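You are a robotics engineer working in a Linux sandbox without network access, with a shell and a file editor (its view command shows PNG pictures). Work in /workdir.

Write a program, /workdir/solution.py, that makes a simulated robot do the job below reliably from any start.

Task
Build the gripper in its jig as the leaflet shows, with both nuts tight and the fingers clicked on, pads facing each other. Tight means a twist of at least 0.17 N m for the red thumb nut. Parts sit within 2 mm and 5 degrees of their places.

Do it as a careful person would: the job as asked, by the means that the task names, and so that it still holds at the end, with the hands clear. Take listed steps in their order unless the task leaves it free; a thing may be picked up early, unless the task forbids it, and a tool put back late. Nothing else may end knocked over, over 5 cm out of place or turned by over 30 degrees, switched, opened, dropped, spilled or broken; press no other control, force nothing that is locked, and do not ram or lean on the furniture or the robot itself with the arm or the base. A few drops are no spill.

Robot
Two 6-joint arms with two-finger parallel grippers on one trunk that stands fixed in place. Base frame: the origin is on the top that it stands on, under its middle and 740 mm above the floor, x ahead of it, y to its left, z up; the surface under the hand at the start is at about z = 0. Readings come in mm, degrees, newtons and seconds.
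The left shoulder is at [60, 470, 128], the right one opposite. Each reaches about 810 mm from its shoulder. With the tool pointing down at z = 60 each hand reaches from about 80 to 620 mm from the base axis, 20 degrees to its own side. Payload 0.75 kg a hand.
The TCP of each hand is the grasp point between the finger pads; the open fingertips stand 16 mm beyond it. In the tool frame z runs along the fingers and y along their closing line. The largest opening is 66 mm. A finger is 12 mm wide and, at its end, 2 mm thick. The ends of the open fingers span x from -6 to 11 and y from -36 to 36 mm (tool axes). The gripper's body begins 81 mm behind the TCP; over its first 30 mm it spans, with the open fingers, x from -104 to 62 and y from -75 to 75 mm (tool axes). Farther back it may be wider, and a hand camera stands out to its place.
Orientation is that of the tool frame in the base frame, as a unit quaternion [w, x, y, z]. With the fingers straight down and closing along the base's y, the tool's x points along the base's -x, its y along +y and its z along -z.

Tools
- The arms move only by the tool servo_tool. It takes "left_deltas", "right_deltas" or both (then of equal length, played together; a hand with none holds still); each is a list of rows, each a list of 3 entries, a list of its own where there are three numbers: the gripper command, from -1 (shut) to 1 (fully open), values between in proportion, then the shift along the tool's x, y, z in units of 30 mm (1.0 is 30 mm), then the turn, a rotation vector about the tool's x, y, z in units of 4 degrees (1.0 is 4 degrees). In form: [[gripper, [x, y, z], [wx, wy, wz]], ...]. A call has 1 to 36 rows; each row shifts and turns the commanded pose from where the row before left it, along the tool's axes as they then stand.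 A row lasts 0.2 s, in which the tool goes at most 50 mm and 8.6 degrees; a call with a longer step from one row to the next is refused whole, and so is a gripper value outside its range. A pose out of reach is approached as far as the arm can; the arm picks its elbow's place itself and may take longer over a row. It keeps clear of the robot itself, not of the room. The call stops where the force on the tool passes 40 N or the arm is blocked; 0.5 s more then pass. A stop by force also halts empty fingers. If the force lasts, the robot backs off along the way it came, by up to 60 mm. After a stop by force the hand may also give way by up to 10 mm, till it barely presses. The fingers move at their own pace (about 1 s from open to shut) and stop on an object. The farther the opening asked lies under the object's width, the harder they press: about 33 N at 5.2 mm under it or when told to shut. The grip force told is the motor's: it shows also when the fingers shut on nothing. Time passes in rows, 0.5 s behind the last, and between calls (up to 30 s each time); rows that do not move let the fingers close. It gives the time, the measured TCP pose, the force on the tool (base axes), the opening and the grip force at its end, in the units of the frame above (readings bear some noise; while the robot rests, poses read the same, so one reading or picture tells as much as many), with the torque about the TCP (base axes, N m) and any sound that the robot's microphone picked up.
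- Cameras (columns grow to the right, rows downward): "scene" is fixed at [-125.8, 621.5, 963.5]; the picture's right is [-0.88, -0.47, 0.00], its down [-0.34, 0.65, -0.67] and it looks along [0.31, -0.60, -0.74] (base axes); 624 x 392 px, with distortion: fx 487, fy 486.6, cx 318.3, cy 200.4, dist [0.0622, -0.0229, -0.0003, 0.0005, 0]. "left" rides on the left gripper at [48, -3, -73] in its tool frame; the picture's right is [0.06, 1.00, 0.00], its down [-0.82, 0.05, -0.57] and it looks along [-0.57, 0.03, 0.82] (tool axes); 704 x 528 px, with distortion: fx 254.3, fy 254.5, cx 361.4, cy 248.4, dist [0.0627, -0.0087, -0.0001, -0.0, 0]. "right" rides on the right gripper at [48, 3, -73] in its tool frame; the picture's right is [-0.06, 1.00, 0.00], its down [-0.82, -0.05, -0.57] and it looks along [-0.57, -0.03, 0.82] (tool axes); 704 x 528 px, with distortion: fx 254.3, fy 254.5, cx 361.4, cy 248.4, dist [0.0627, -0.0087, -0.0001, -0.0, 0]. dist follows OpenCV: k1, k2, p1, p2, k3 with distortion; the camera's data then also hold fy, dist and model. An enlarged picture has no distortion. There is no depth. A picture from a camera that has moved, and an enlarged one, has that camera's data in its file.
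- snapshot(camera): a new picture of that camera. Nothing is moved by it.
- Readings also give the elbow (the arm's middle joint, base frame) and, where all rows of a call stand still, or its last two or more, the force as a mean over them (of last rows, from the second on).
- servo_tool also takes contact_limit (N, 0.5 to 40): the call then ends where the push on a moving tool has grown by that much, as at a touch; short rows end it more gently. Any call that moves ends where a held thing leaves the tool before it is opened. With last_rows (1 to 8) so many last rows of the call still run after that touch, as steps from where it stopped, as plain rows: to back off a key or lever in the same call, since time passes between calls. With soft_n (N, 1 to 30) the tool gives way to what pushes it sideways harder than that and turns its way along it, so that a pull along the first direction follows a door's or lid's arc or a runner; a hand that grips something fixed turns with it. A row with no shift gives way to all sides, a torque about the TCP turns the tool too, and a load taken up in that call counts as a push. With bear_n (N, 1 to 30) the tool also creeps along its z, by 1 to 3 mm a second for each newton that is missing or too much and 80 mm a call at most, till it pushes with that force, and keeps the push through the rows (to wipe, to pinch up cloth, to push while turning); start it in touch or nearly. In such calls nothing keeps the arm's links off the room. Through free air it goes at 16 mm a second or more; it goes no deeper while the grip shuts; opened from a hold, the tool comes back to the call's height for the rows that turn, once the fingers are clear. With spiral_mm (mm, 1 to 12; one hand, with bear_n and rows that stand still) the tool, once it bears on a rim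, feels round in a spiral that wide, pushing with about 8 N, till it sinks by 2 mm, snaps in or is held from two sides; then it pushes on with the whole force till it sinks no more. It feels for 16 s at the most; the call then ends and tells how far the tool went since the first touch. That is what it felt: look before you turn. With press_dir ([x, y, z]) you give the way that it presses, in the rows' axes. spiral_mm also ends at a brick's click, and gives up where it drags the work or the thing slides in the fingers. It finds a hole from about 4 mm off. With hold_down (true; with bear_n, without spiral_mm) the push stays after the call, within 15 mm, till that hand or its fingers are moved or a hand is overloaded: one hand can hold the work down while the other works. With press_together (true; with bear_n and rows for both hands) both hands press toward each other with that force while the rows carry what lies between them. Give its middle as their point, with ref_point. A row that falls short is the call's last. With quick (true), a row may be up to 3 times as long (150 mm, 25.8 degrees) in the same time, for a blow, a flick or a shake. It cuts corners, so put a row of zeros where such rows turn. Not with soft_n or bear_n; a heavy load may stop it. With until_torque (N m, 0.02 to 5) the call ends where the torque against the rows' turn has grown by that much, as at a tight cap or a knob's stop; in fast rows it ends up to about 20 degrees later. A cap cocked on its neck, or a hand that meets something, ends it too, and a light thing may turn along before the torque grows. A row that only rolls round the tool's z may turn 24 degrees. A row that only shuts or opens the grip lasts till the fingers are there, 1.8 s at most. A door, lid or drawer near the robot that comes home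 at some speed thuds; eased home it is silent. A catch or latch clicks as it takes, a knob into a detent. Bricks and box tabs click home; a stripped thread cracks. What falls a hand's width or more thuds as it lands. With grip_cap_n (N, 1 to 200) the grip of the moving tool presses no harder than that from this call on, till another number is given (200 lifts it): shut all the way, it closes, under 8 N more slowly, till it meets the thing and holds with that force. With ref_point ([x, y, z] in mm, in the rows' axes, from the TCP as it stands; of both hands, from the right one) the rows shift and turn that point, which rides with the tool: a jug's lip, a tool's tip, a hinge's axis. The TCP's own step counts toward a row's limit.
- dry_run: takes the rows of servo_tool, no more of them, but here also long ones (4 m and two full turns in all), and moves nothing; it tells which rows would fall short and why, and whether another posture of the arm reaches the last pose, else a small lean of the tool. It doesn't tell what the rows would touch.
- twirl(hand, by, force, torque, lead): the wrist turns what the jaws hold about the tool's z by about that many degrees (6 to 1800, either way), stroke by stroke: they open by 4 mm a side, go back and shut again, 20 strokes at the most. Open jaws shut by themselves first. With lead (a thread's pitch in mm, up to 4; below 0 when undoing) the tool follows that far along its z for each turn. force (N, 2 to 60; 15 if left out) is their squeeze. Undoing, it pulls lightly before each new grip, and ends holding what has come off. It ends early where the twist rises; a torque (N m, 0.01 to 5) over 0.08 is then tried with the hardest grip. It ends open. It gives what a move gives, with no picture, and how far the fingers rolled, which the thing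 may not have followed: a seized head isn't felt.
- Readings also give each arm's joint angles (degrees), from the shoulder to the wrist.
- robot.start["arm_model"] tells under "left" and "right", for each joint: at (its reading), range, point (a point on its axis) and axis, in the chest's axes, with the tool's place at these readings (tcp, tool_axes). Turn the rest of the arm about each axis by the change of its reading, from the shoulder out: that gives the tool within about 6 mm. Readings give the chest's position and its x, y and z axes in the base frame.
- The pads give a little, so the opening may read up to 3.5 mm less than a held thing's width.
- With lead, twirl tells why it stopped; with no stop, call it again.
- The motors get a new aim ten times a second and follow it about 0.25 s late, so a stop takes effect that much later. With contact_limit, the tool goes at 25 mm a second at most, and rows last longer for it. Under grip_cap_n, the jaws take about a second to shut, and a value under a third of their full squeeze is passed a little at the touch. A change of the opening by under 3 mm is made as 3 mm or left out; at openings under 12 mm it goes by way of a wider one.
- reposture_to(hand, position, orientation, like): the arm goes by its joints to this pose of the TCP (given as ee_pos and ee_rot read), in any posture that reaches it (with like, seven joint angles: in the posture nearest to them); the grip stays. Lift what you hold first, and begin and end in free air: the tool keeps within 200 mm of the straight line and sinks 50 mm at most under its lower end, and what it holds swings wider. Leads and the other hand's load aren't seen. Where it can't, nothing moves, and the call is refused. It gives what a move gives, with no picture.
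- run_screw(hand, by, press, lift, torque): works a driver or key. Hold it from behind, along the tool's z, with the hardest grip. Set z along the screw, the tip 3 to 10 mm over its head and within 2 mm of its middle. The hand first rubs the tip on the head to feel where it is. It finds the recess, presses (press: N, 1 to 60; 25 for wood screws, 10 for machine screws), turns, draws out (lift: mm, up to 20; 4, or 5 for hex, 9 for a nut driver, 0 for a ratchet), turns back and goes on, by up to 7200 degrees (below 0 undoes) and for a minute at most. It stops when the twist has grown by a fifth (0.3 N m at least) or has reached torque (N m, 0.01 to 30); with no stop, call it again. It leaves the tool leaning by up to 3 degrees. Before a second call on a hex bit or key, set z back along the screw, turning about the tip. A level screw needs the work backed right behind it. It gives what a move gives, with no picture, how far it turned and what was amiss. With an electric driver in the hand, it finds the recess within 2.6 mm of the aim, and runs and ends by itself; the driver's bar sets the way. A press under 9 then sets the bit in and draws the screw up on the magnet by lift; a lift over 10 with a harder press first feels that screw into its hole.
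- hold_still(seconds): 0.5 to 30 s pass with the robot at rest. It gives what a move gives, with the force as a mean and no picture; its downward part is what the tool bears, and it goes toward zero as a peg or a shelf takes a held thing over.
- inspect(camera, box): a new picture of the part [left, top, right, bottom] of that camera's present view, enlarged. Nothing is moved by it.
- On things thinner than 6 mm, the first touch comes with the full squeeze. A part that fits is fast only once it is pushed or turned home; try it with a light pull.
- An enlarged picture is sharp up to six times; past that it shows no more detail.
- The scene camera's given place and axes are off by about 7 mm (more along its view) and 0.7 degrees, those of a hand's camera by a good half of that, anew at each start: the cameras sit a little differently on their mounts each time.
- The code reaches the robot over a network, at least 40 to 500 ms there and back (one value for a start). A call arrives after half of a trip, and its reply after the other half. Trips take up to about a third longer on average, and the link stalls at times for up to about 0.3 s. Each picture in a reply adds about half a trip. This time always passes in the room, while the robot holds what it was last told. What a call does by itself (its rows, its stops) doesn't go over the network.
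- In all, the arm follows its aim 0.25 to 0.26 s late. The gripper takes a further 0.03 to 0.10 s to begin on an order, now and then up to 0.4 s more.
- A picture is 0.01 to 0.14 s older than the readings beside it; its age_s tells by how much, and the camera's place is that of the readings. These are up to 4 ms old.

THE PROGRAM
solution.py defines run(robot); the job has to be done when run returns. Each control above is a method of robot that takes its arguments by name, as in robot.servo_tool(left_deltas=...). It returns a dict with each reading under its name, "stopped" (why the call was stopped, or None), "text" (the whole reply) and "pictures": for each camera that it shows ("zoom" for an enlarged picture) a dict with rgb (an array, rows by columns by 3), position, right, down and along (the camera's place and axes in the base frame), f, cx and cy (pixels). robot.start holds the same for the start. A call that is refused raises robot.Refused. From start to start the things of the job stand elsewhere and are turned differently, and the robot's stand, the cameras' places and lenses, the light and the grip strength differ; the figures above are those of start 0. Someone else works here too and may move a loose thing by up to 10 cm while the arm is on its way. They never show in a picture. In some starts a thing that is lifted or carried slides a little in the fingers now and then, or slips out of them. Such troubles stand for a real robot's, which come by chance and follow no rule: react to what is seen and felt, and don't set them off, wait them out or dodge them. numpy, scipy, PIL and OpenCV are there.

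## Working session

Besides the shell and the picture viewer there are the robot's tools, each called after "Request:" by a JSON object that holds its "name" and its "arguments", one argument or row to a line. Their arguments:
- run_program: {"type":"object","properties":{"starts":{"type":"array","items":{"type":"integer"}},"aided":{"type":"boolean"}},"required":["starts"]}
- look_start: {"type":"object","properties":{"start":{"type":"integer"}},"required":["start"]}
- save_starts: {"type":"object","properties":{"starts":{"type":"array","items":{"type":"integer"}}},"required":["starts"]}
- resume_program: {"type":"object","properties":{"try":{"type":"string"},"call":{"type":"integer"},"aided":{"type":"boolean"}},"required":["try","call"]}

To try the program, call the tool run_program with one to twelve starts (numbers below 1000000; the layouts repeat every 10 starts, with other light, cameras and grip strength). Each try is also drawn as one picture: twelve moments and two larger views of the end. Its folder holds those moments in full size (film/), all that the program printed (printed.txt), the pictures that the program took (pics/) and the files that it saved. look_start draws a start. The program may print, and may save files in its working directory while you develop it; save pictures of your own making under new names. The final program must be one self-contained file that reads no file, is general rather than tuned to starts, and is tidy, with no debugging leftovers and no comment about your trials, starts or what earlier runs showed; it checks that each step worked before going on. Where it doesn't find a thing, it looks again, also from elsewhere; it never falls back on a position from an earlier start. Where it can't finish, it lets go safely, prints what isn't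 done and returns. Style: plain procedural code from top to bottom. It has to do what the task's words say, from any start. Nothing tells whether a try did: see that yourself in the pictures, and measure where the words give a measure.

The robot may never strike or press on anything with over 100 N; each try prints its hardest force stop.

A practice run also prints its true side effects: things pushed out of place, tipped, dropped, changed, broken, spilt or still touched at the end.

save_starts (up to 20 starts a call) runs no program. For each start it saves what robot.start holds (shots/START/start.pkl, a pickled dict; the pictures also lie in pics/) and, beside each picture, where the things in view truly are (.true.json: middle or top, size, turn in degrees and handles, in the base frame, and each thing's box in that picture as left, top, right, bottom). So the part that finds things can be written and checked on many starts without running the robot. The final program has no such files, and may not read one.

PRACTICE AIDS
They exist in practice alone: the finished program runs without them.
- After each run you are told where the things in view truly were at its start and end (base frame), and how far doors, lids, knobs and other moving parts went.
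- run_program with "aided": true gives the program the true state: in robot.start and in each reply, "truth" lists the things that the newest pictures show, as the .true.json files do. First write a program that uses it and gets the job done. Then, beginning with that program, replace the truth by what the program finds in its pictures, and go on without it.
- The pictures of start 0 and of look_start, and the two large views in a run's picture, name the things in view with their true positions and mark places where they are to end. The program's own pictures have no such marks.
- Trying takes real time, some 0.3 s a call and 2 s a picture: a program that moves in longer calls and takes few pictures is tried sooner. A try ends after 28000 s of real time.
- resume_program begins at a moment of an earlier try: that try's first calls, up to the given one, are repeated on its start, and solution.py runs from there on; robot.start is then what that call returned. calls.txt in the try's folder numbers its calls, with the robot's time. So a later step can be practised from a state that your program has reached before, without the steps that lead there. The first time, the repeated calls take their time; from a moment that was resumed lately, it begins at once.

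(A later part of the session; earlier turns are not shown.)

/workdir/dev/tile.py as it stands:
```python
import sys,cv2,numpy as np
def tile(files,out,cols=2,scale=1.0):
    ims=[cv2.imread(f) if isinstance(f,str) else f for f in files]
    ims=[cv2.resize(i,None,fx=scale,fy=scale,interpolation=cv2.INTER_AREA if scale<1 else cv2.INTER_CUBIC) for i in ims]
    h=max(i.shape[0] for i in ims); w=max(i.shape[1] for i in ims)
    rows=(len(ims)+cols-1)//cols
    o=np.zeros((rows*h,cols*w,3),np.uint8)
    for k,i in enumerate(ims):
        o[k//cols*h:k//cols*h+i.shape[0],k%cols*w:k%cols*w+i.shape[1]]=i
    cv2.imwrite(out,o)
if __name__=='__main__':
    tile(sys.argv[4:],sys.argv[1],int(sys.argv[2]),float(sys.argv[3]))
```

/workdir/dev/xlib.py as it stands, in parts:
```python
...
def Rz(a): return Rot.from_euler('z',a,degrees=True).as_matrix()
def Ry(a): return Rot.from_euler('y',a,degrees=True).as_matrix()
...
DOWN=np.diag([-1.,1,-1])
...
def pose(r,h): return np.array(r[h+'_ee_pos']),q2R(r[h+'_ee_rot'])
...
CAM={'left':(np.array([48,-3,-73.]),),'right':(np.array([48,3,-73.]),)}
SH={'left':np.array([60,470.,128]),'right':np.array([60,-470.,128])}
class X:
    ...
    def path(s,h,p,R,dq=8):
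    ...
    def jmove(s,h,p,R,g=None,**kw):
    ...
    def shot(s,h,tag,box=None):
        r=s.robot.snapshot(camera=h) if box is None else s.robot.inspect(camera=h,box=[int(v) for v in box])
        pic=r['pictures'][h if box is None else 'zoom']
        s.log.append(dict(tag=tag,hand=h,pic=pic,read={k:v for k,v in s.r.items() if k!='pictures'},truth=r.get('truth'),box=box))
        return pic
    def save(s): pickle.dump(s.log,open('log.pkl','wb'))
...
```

View /workdir/v/a.png

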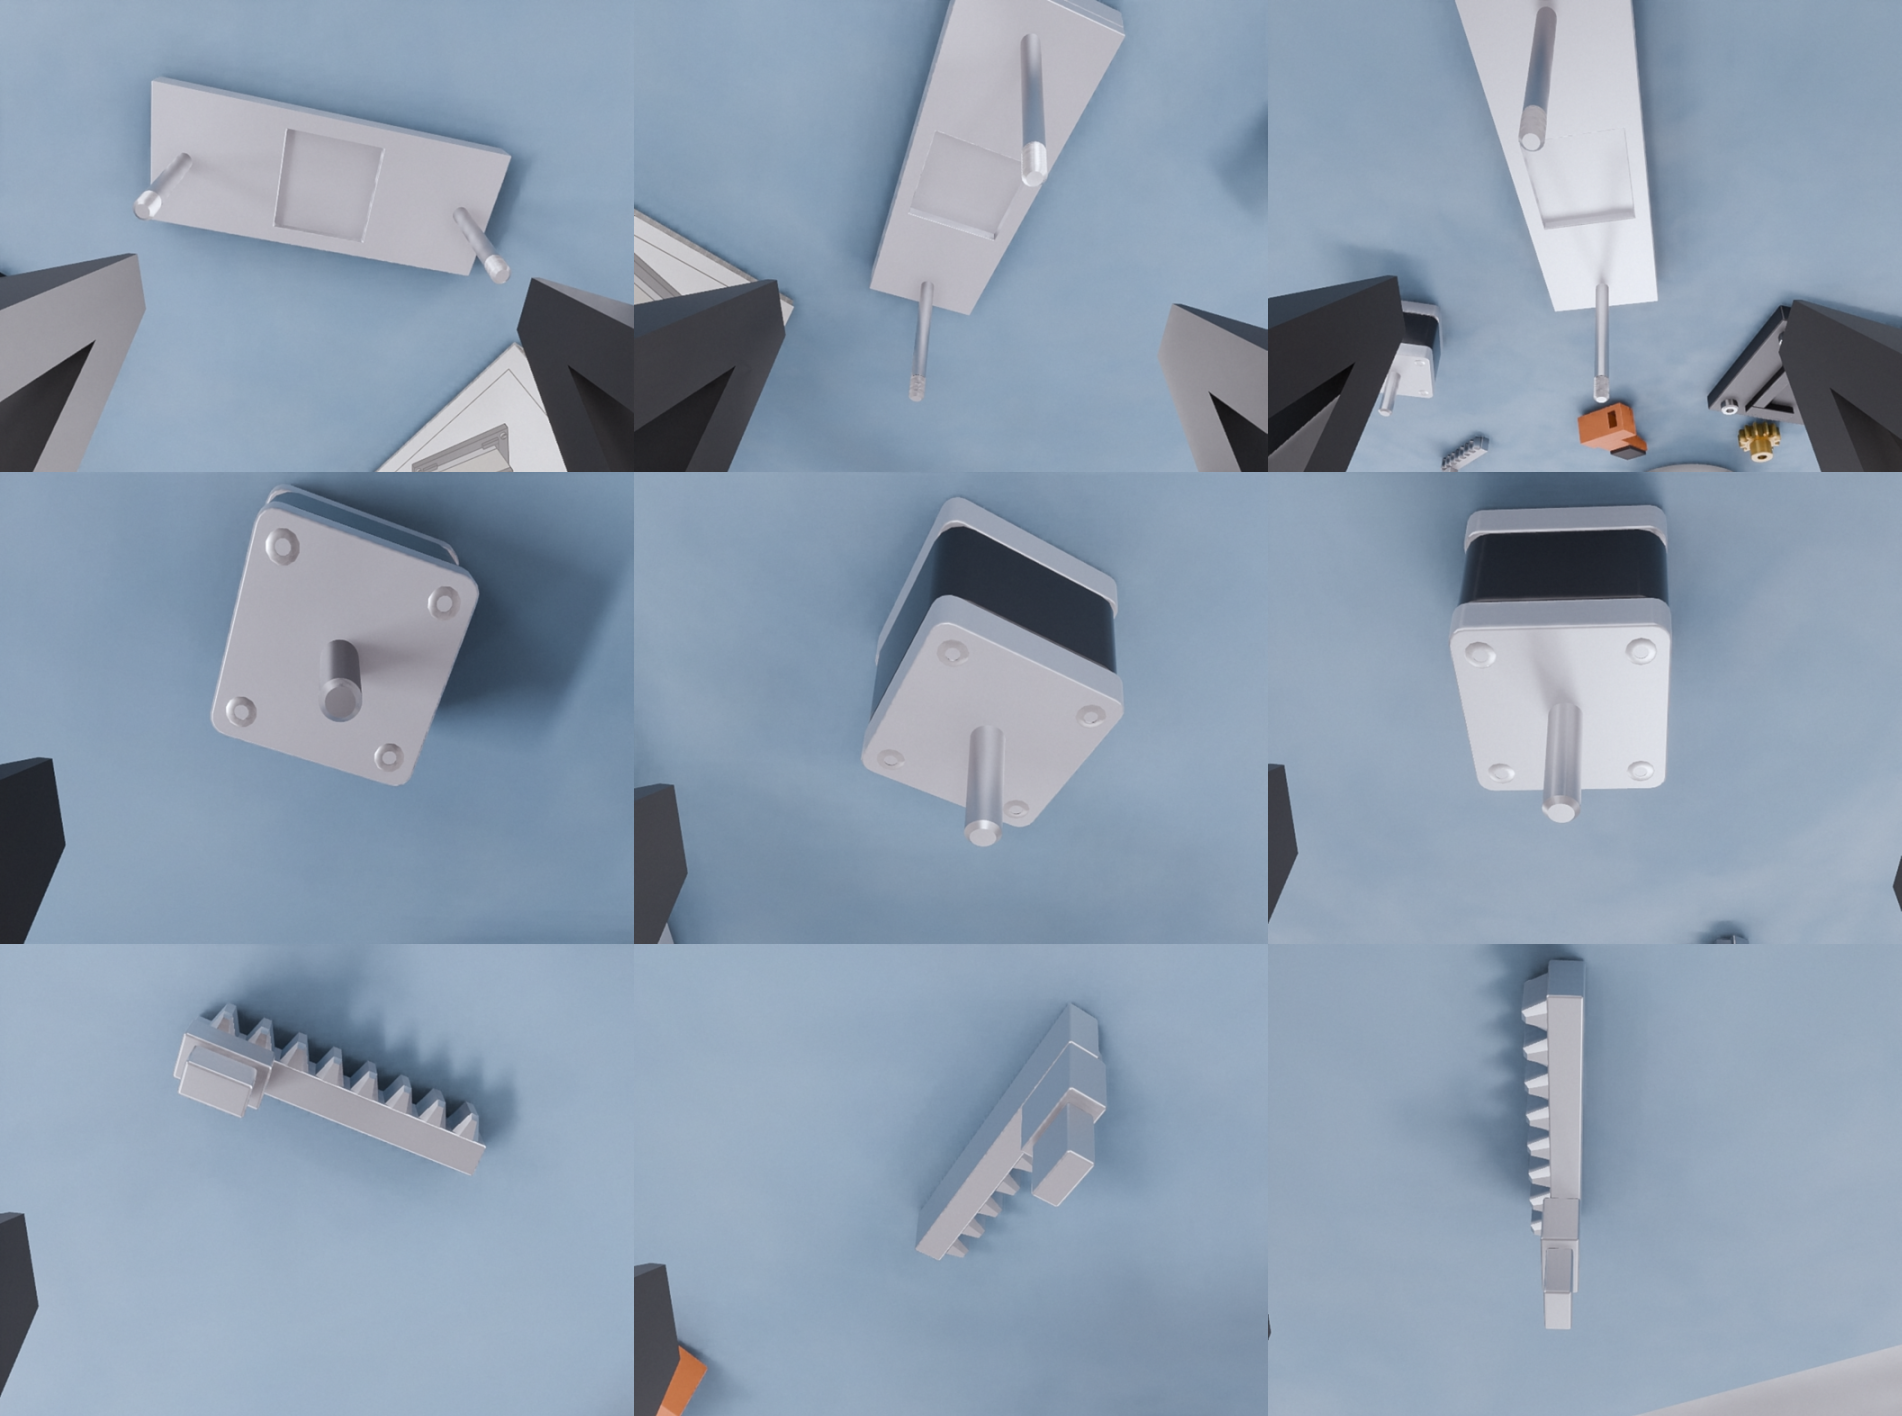

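View /workdir/v/b.png

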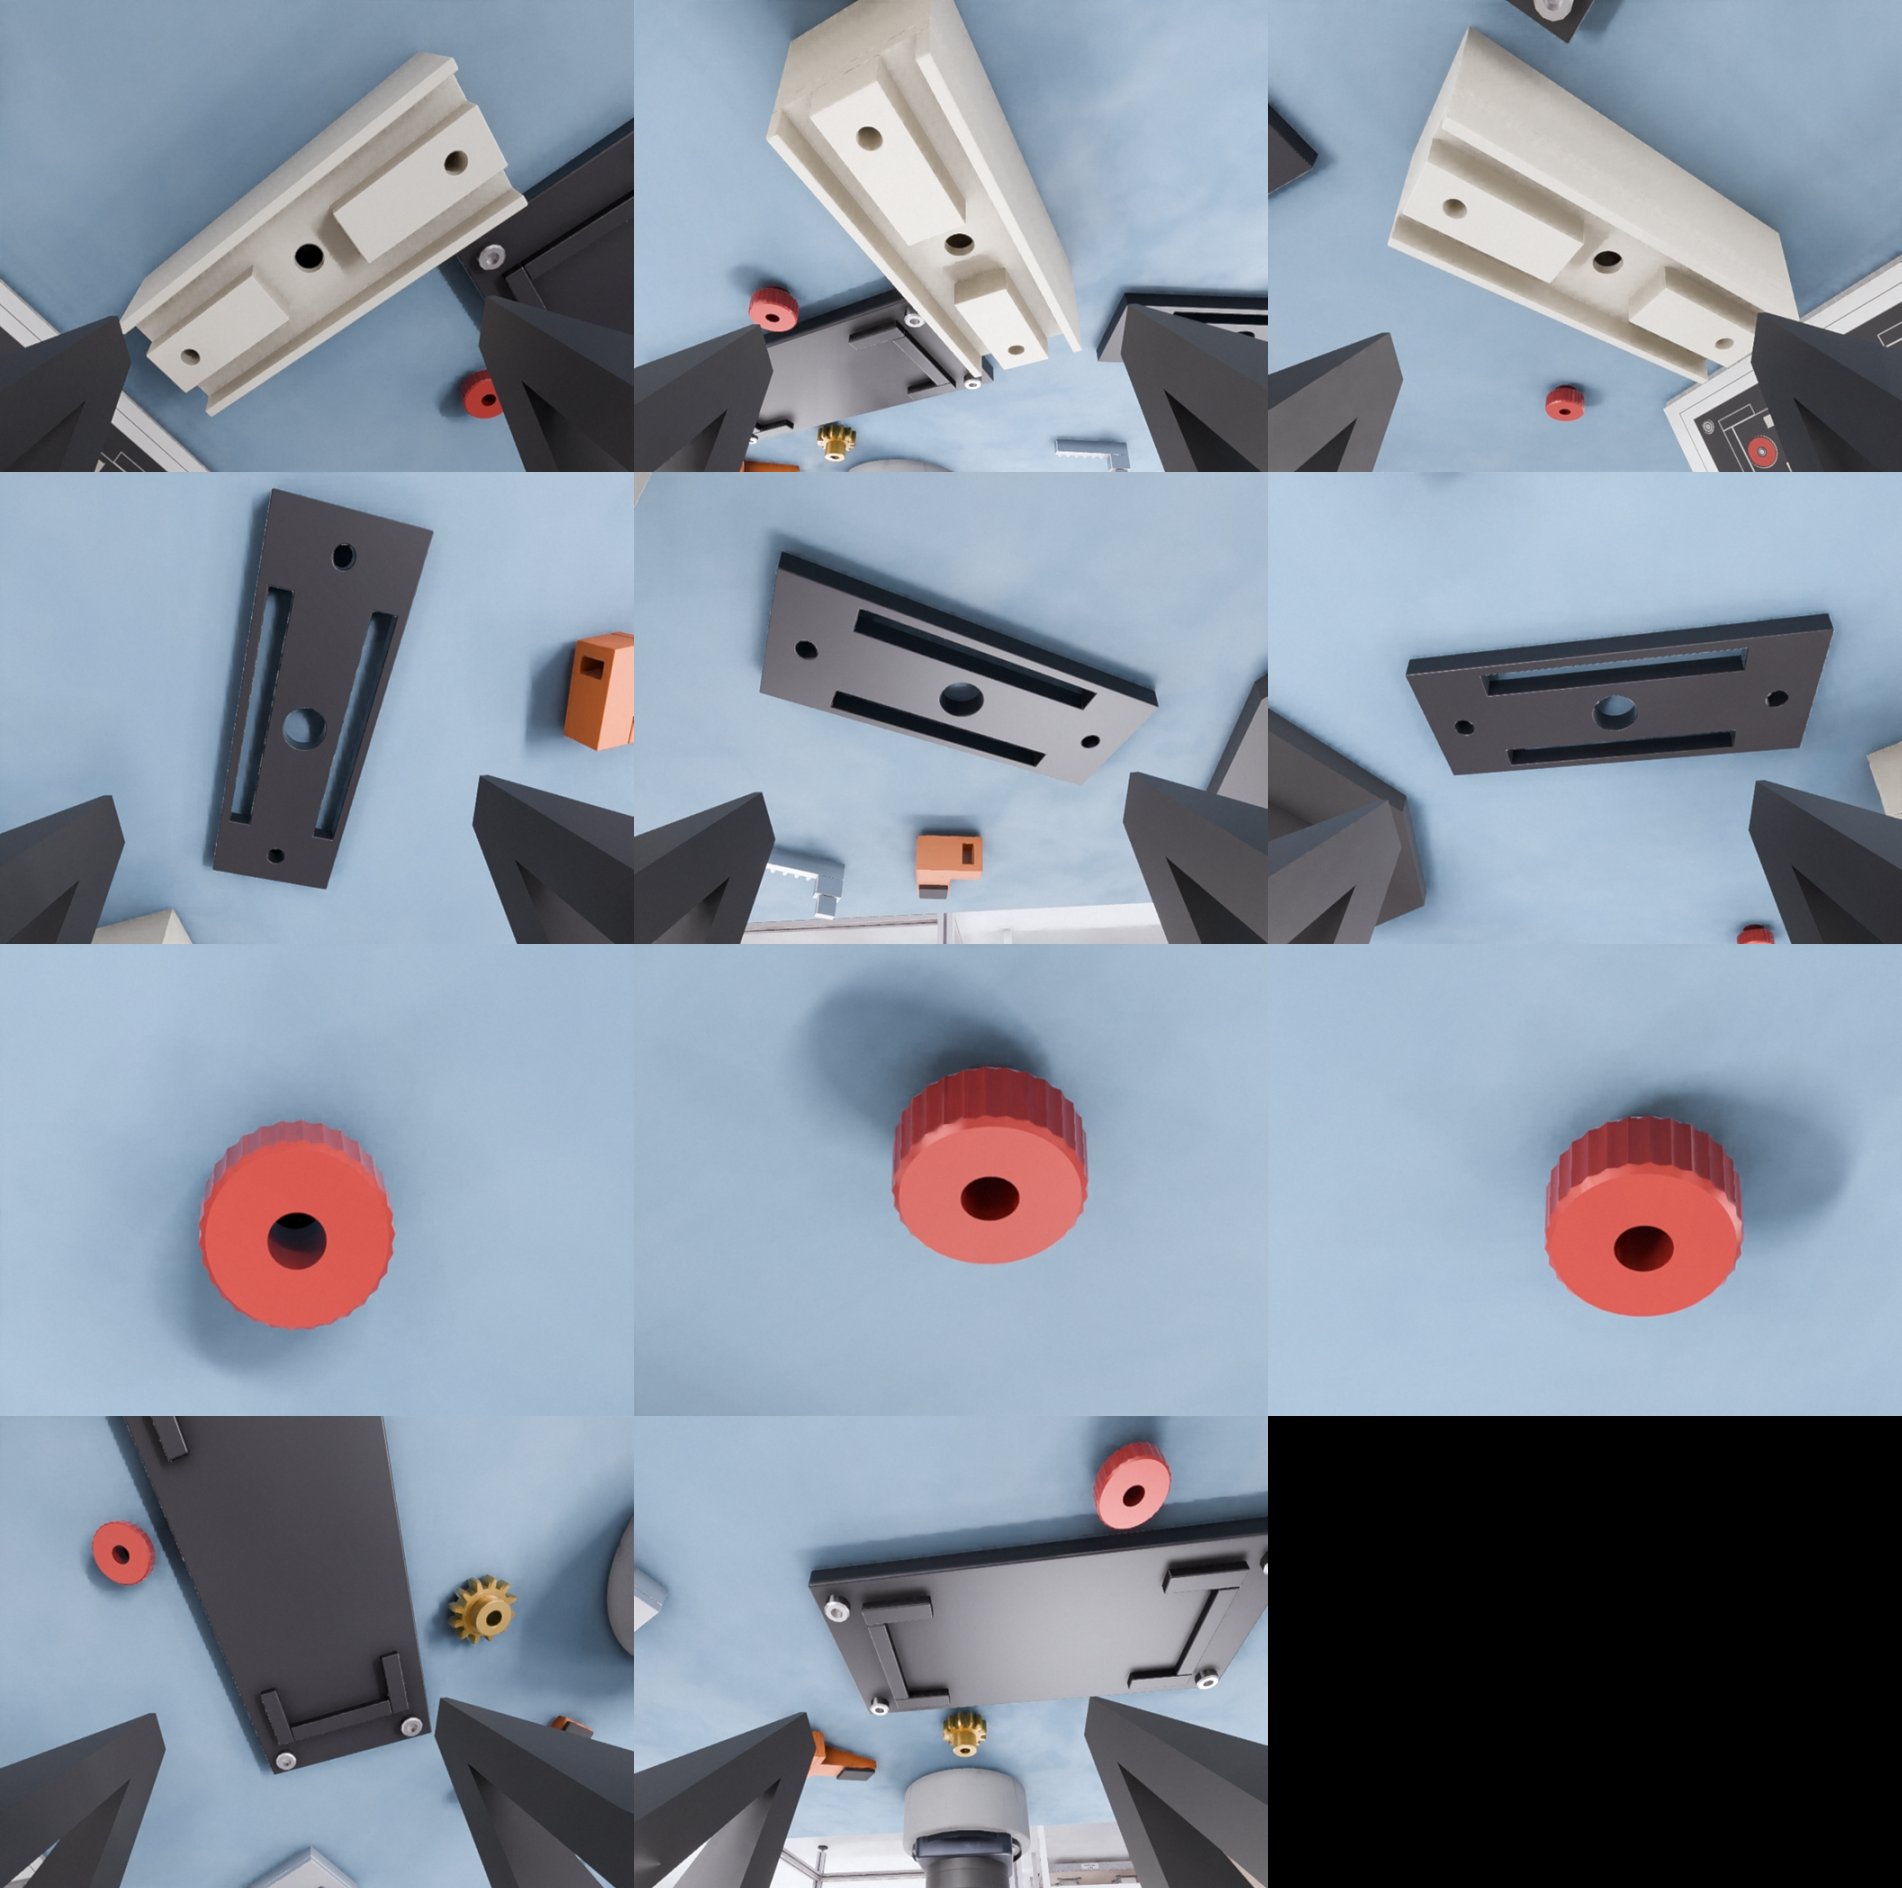

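```bash
cd /workdir; python3 dev/tile.py v/a.png 3 0.8 $(ls runs/006_start4/pics/*zoom.png)
```

```text
(no output)
```

View /workdir/v/a.png

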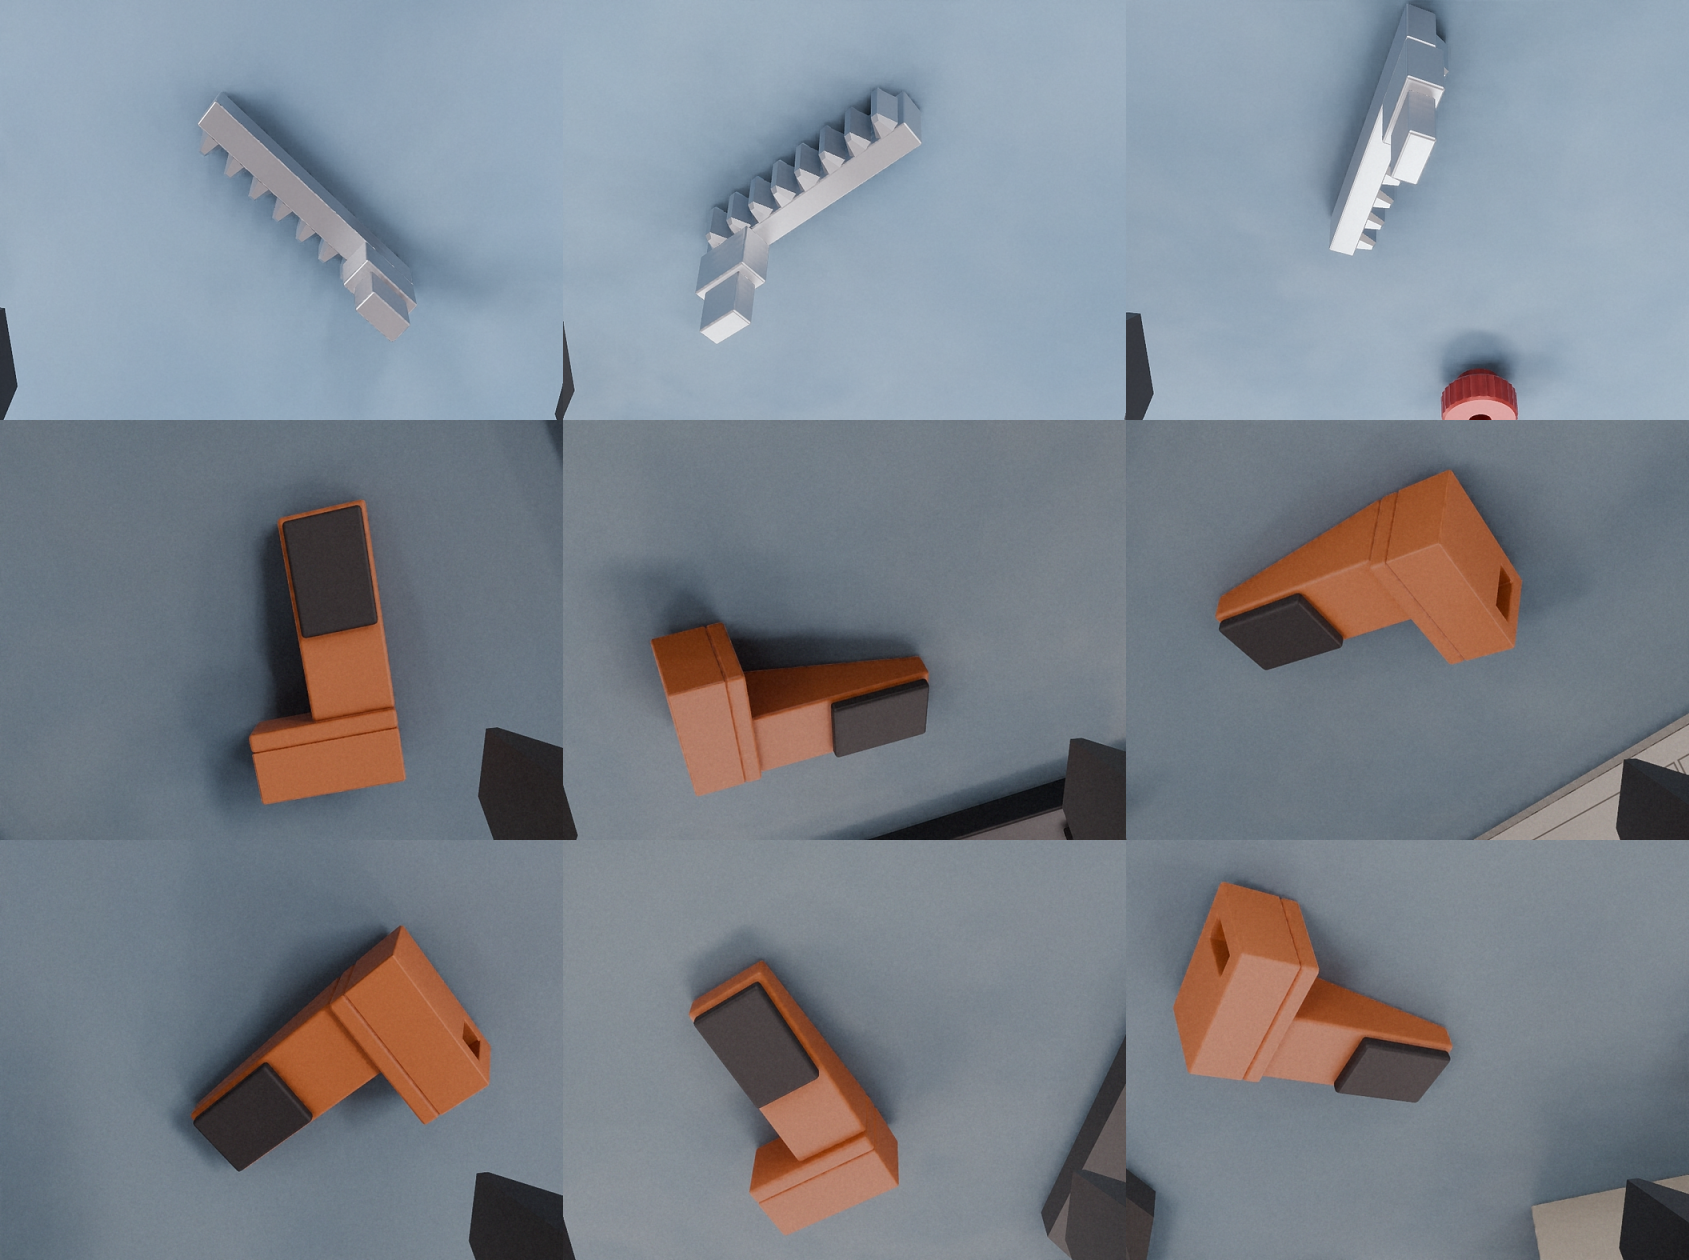

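```bash
cd /workdir; cat > solution.py <<'E'
import sys,time; sys.path.insert(0,'/workdir/dev')
from xlib import *
def run(robot):
    out=open('out.txt','w'); sys.stdout=out
    x=X(robot); h='right'
    x.jmove(h,np.array([270,-300,200.]),DOWN)
    for g in (1,.45,0,-.4,-.7,-1):
        x.jmove(h,x.C[h][0],DOWN,g); x.r=robot.hold_still(seconds=1); print(x.r['right_finger_gap'])
        x.shot(h,'fing')
        x.shot(h,'fingz',[230,120,490,315])
    x.g[h]=1
    def panel(y,s): return np.array([372+s*.451+(y+69)*.035,y,s*.892])
    for tag,y,s,w in (('above',-210,50,75),('done',-69,50,60),('9',70,50,60),('6',-20,135,55),('5',82,135,55),('7',-120,135,55),('8',-220,135,55)):
        c=panel(y,s); R=Ry(-28)@DOWN if s>100 else Ry(-15)@DOWN
        d=R@np.array([-np.sin(np.radians(28)),0,np.cos(np.radians(28))])
        p=c-d*210-R@CAM[h][0]
        if y>0: h='left'
        else: h='right'
        o='left' if h=='right' else 'right'
        if abs(x.C[o][0][1])<290: x.jmove(o,np.array([280,np.sign(SH[o][1])*350.,200]),DOWN)
        x.jmove(h,p,R)
        pic=x.shot(h,tag,[200,80,520,320]) if tag=='above' else None
        cam=dict(position=pose(x.r,h)[0]+R@CAM[h][0]); k=w/210*254
        x.shot(h,tag,[361-k*1.33,217-k,361+k*1.33,217+k])
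    h='right'
    c=np.array([104,-9,10.])
    for a,tilt,dist in ((170,-10,150),(120,-35,150)):
        R=Rz(a)@Ry(tilt)@DOWN
        d=R@np.array([-np.sin(np.radians(24)),0,np.cos(np.radians(24))])
        x.jmove(h,c-d*dist-R@CAM[h][0],R)
        x.shot(h,'pinion',[361-60,200-45,361+60,200+45])
    c=np.array([182,-18,8.])
    for a,tilt,dist in ((170,-10,230),(90,-25,200),(20,0,220)):
        R=Rz(a)@Ry(tilt)@DOWN
        d=R@np.array([-np.sin(np.radians(15)),0,np.cos(np.radians(15))])
        x.jmove(h,c-d*dist-R@CAM[h][0],R)
        x.shot(h,'jig',[361-160,155-120,361+160,155+120])
    x.shot(h,'full',[0,0,704,528])
    x.save(); out.close()
E
```

```text
(no output)
```

Request:
{"name": "run_program", "arguments": {
  "starts": [0],
  "aided": true
}}

```text
start 0: the program ran to its end; ended at 57 s after 55 calls; force stops 0; side effects: none; picture: runs/007_start0/film.png
truly, at the start (base frame, mm): mounting plate middle [264.0, 153.0, 36.0], turned 24.0 degrees; gripper motor middle [152.0, 218.0, 28.0], turned 4.0 degrees; gripper body middle [258.0, -181.0, 22.0], turned 180.0 degrees; brass pinion middle [104.0, -9.0, 10.0], turned -82.0 degrees; slotted cover middle [113.0, -267.0, 4.0], turned -120.0 degrees; toothed rack middle [20.0, 181.0, 16.0], turned -27.0 degrees; toothed rack middle [6.0, -165.0, 16.0], turned 57.0 degrees; red thumb nut middle [313.0, -299.0, 7.0], turned -98.0 degrees; gripper finger middle [-8.0, -246.0, 6.0], turned 170.0 degrees; red thumb nut middle [238.0, -75.0, 7.0], turned -178.0 degrees; gripper finger middle [85.0, 80.0, 6.0], turned -131.0 degrees; gripper leaflet middle [468.0, -69.0, 133.0], turned -92.0 degrees
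truly, at the end (base frame, mm): mounting plate middle [264.0, 153.0, 36.0], turned 24.0 degrees; gripper motor middle [152.0, 218.0, 28.0], turned 4.0 degrees; gripper body middle [258.0, -181.0, 22.0], turned 180.0 degrees; brass pinion middle [104.0, -9.0, 10.0], turned -82.0 degrees; slotted cover middle [113.0, -267.0, 4.0], turned -120.0 degrees; toothed rack middle [20.0, 181.0, 16.0], turned -27.0 degrees; toothed rack middle [6.0, -165.0, 16.0], turned 57.0 degrees; red thumb nut middle [313.0, -299.0, 7.0], turned -98.0 degrees; gripper finger middle [-8.0, -246.0, 6.0], turned 170.0 degrees; red thumb nut middle [238.0, -75.0, 7.0], turned -178.0 degrees; gripper finger middle [85.0, 80.0, 6.0], turned -131.0 degrees; gripper leaflet middle [468.0, -69.0, 133.0], turned -92.0 degrees
```

```bash
cd /workdir; d=$(ls -d runs/*/ | tail -1); cat $d/out.txt | cut -c1-200; python3 dev/tile.py v/a.png 2 1 $(ls $d/pics/*zoom.png | tail -n +8 | head -4); python3 dev/tile.py v/b.png 3 .8 $(ls $d/pics/*zoom.png | tail -n +12)
```

```text
1.7 right p [ 272.2 -295.8  200.5] err [2.2 4.2 0.5] [-0.8   0.34  0.11] None []
2.5 right p [ 270.8 -295.5  199.3] err [ 0.8  4.5 -0.7] [-0.8   0.34  0.34] None []
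65.9
5.6 right p [ 270.8 -295.4  199.1] err [ 0.8  4.6 -0.9] [-0.8   0.23  0.34] None []
48.1
8.4 right p [ 270.7 -295.6  199. ] err [ 0.7  4.4 -1. ] [-0.69  0.23  0.34] None []
32.9
11.3 right p [ 271.  -295.4  199. ] err [ 1.   4.6 -1. ] [-0.57  0.11  0.23] None []
20.0
14.2 right p [ 269.8 -295.5  199.1] err [-0.2  4.5 -0.9] [-0.8   0.11  0.23] None []
10.0
17.1 right p [ 270.1 -295.3  199.4] err [ 0.1  4.7 -0.6] [-0.69  0.    0.23] None []
0.0
20.2 right p [ 309.7 -214.5  143.9] err [-1.95 -1.5   3.8 ] [-0.57  0.07 -0.07] None []
21.9 right p [318.1 -76.6 138.4] err [ 1.51 -4.6  -1.7 ] [-0.37 -0.17  0.18] None []
24.3 right p [ 280.7 -345.7  197.9] err [ 0.7  4.3 -2.1] [-0.69  0.    0.  ] None []
27.1 left p [317.1  73.8 137.2] err [-4.35  6.8  -2.9 ] [1.14 0.18 0.15] None []
29.3 left p [279.9 344.9 198.4] err [-0.1 -5.1 -1.6] [ 0.46 -0.23  0.  ] None []
31.5 right p [334.6 -20.6 190.7] err [-2.56 -3.6  -5.23] [-1.03 -0.13  0.33] None []
34.0 right p [ 282.1 -344.4  198.3] err [ 2.1  5.6 -1.7] [-0.69 -0.34  0.23] None []
36.0 left p [339.3  83.  194.8] err [-1.43  4.   -1.13] [1.03 0.09 0.14] None []
38.2 left p [283.4 346.4 202.5] err [ 3.4 -3.6  2.5] [ 0.8  -0.23 -0.11] None []
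40.1 right p [ 331.5 -122.5  194.3] err [-2.16 -5.5  -1.63] [-1.    0.34 -0.25] None []
41.5 right p [ 332.3 -223.3  190.9] err [ 2.14 -0.3  -5.03] [-1.19  0.23  0.06] None []
46.6 right p [132.2 -14.6  65.7] err [ 4.11 -4.4  -5.1 ] [-0.77 -0.84 -0.53] None []
49.0 right p [130.4 -50.7  43. ] err [  0.11  -2.16 -11.99] [-1.99 -0.36  1.1 ] None []
51.4 right p [220.6 -22.8 149.4] err [ 1.39 -1.29 -3.49] [-0.48 -0.16 -0.56] None []
54.2 right p [188.3 -73.8 105. ] err [  3.3   -1.6  -10.33] [-1.92 -0.54  0.55] None []
57.1 right p [175.5 -27.8 144.3] err [ 0.87 -3.92 -3.2 ] [-0.64 -0.35  0.39] None []
```

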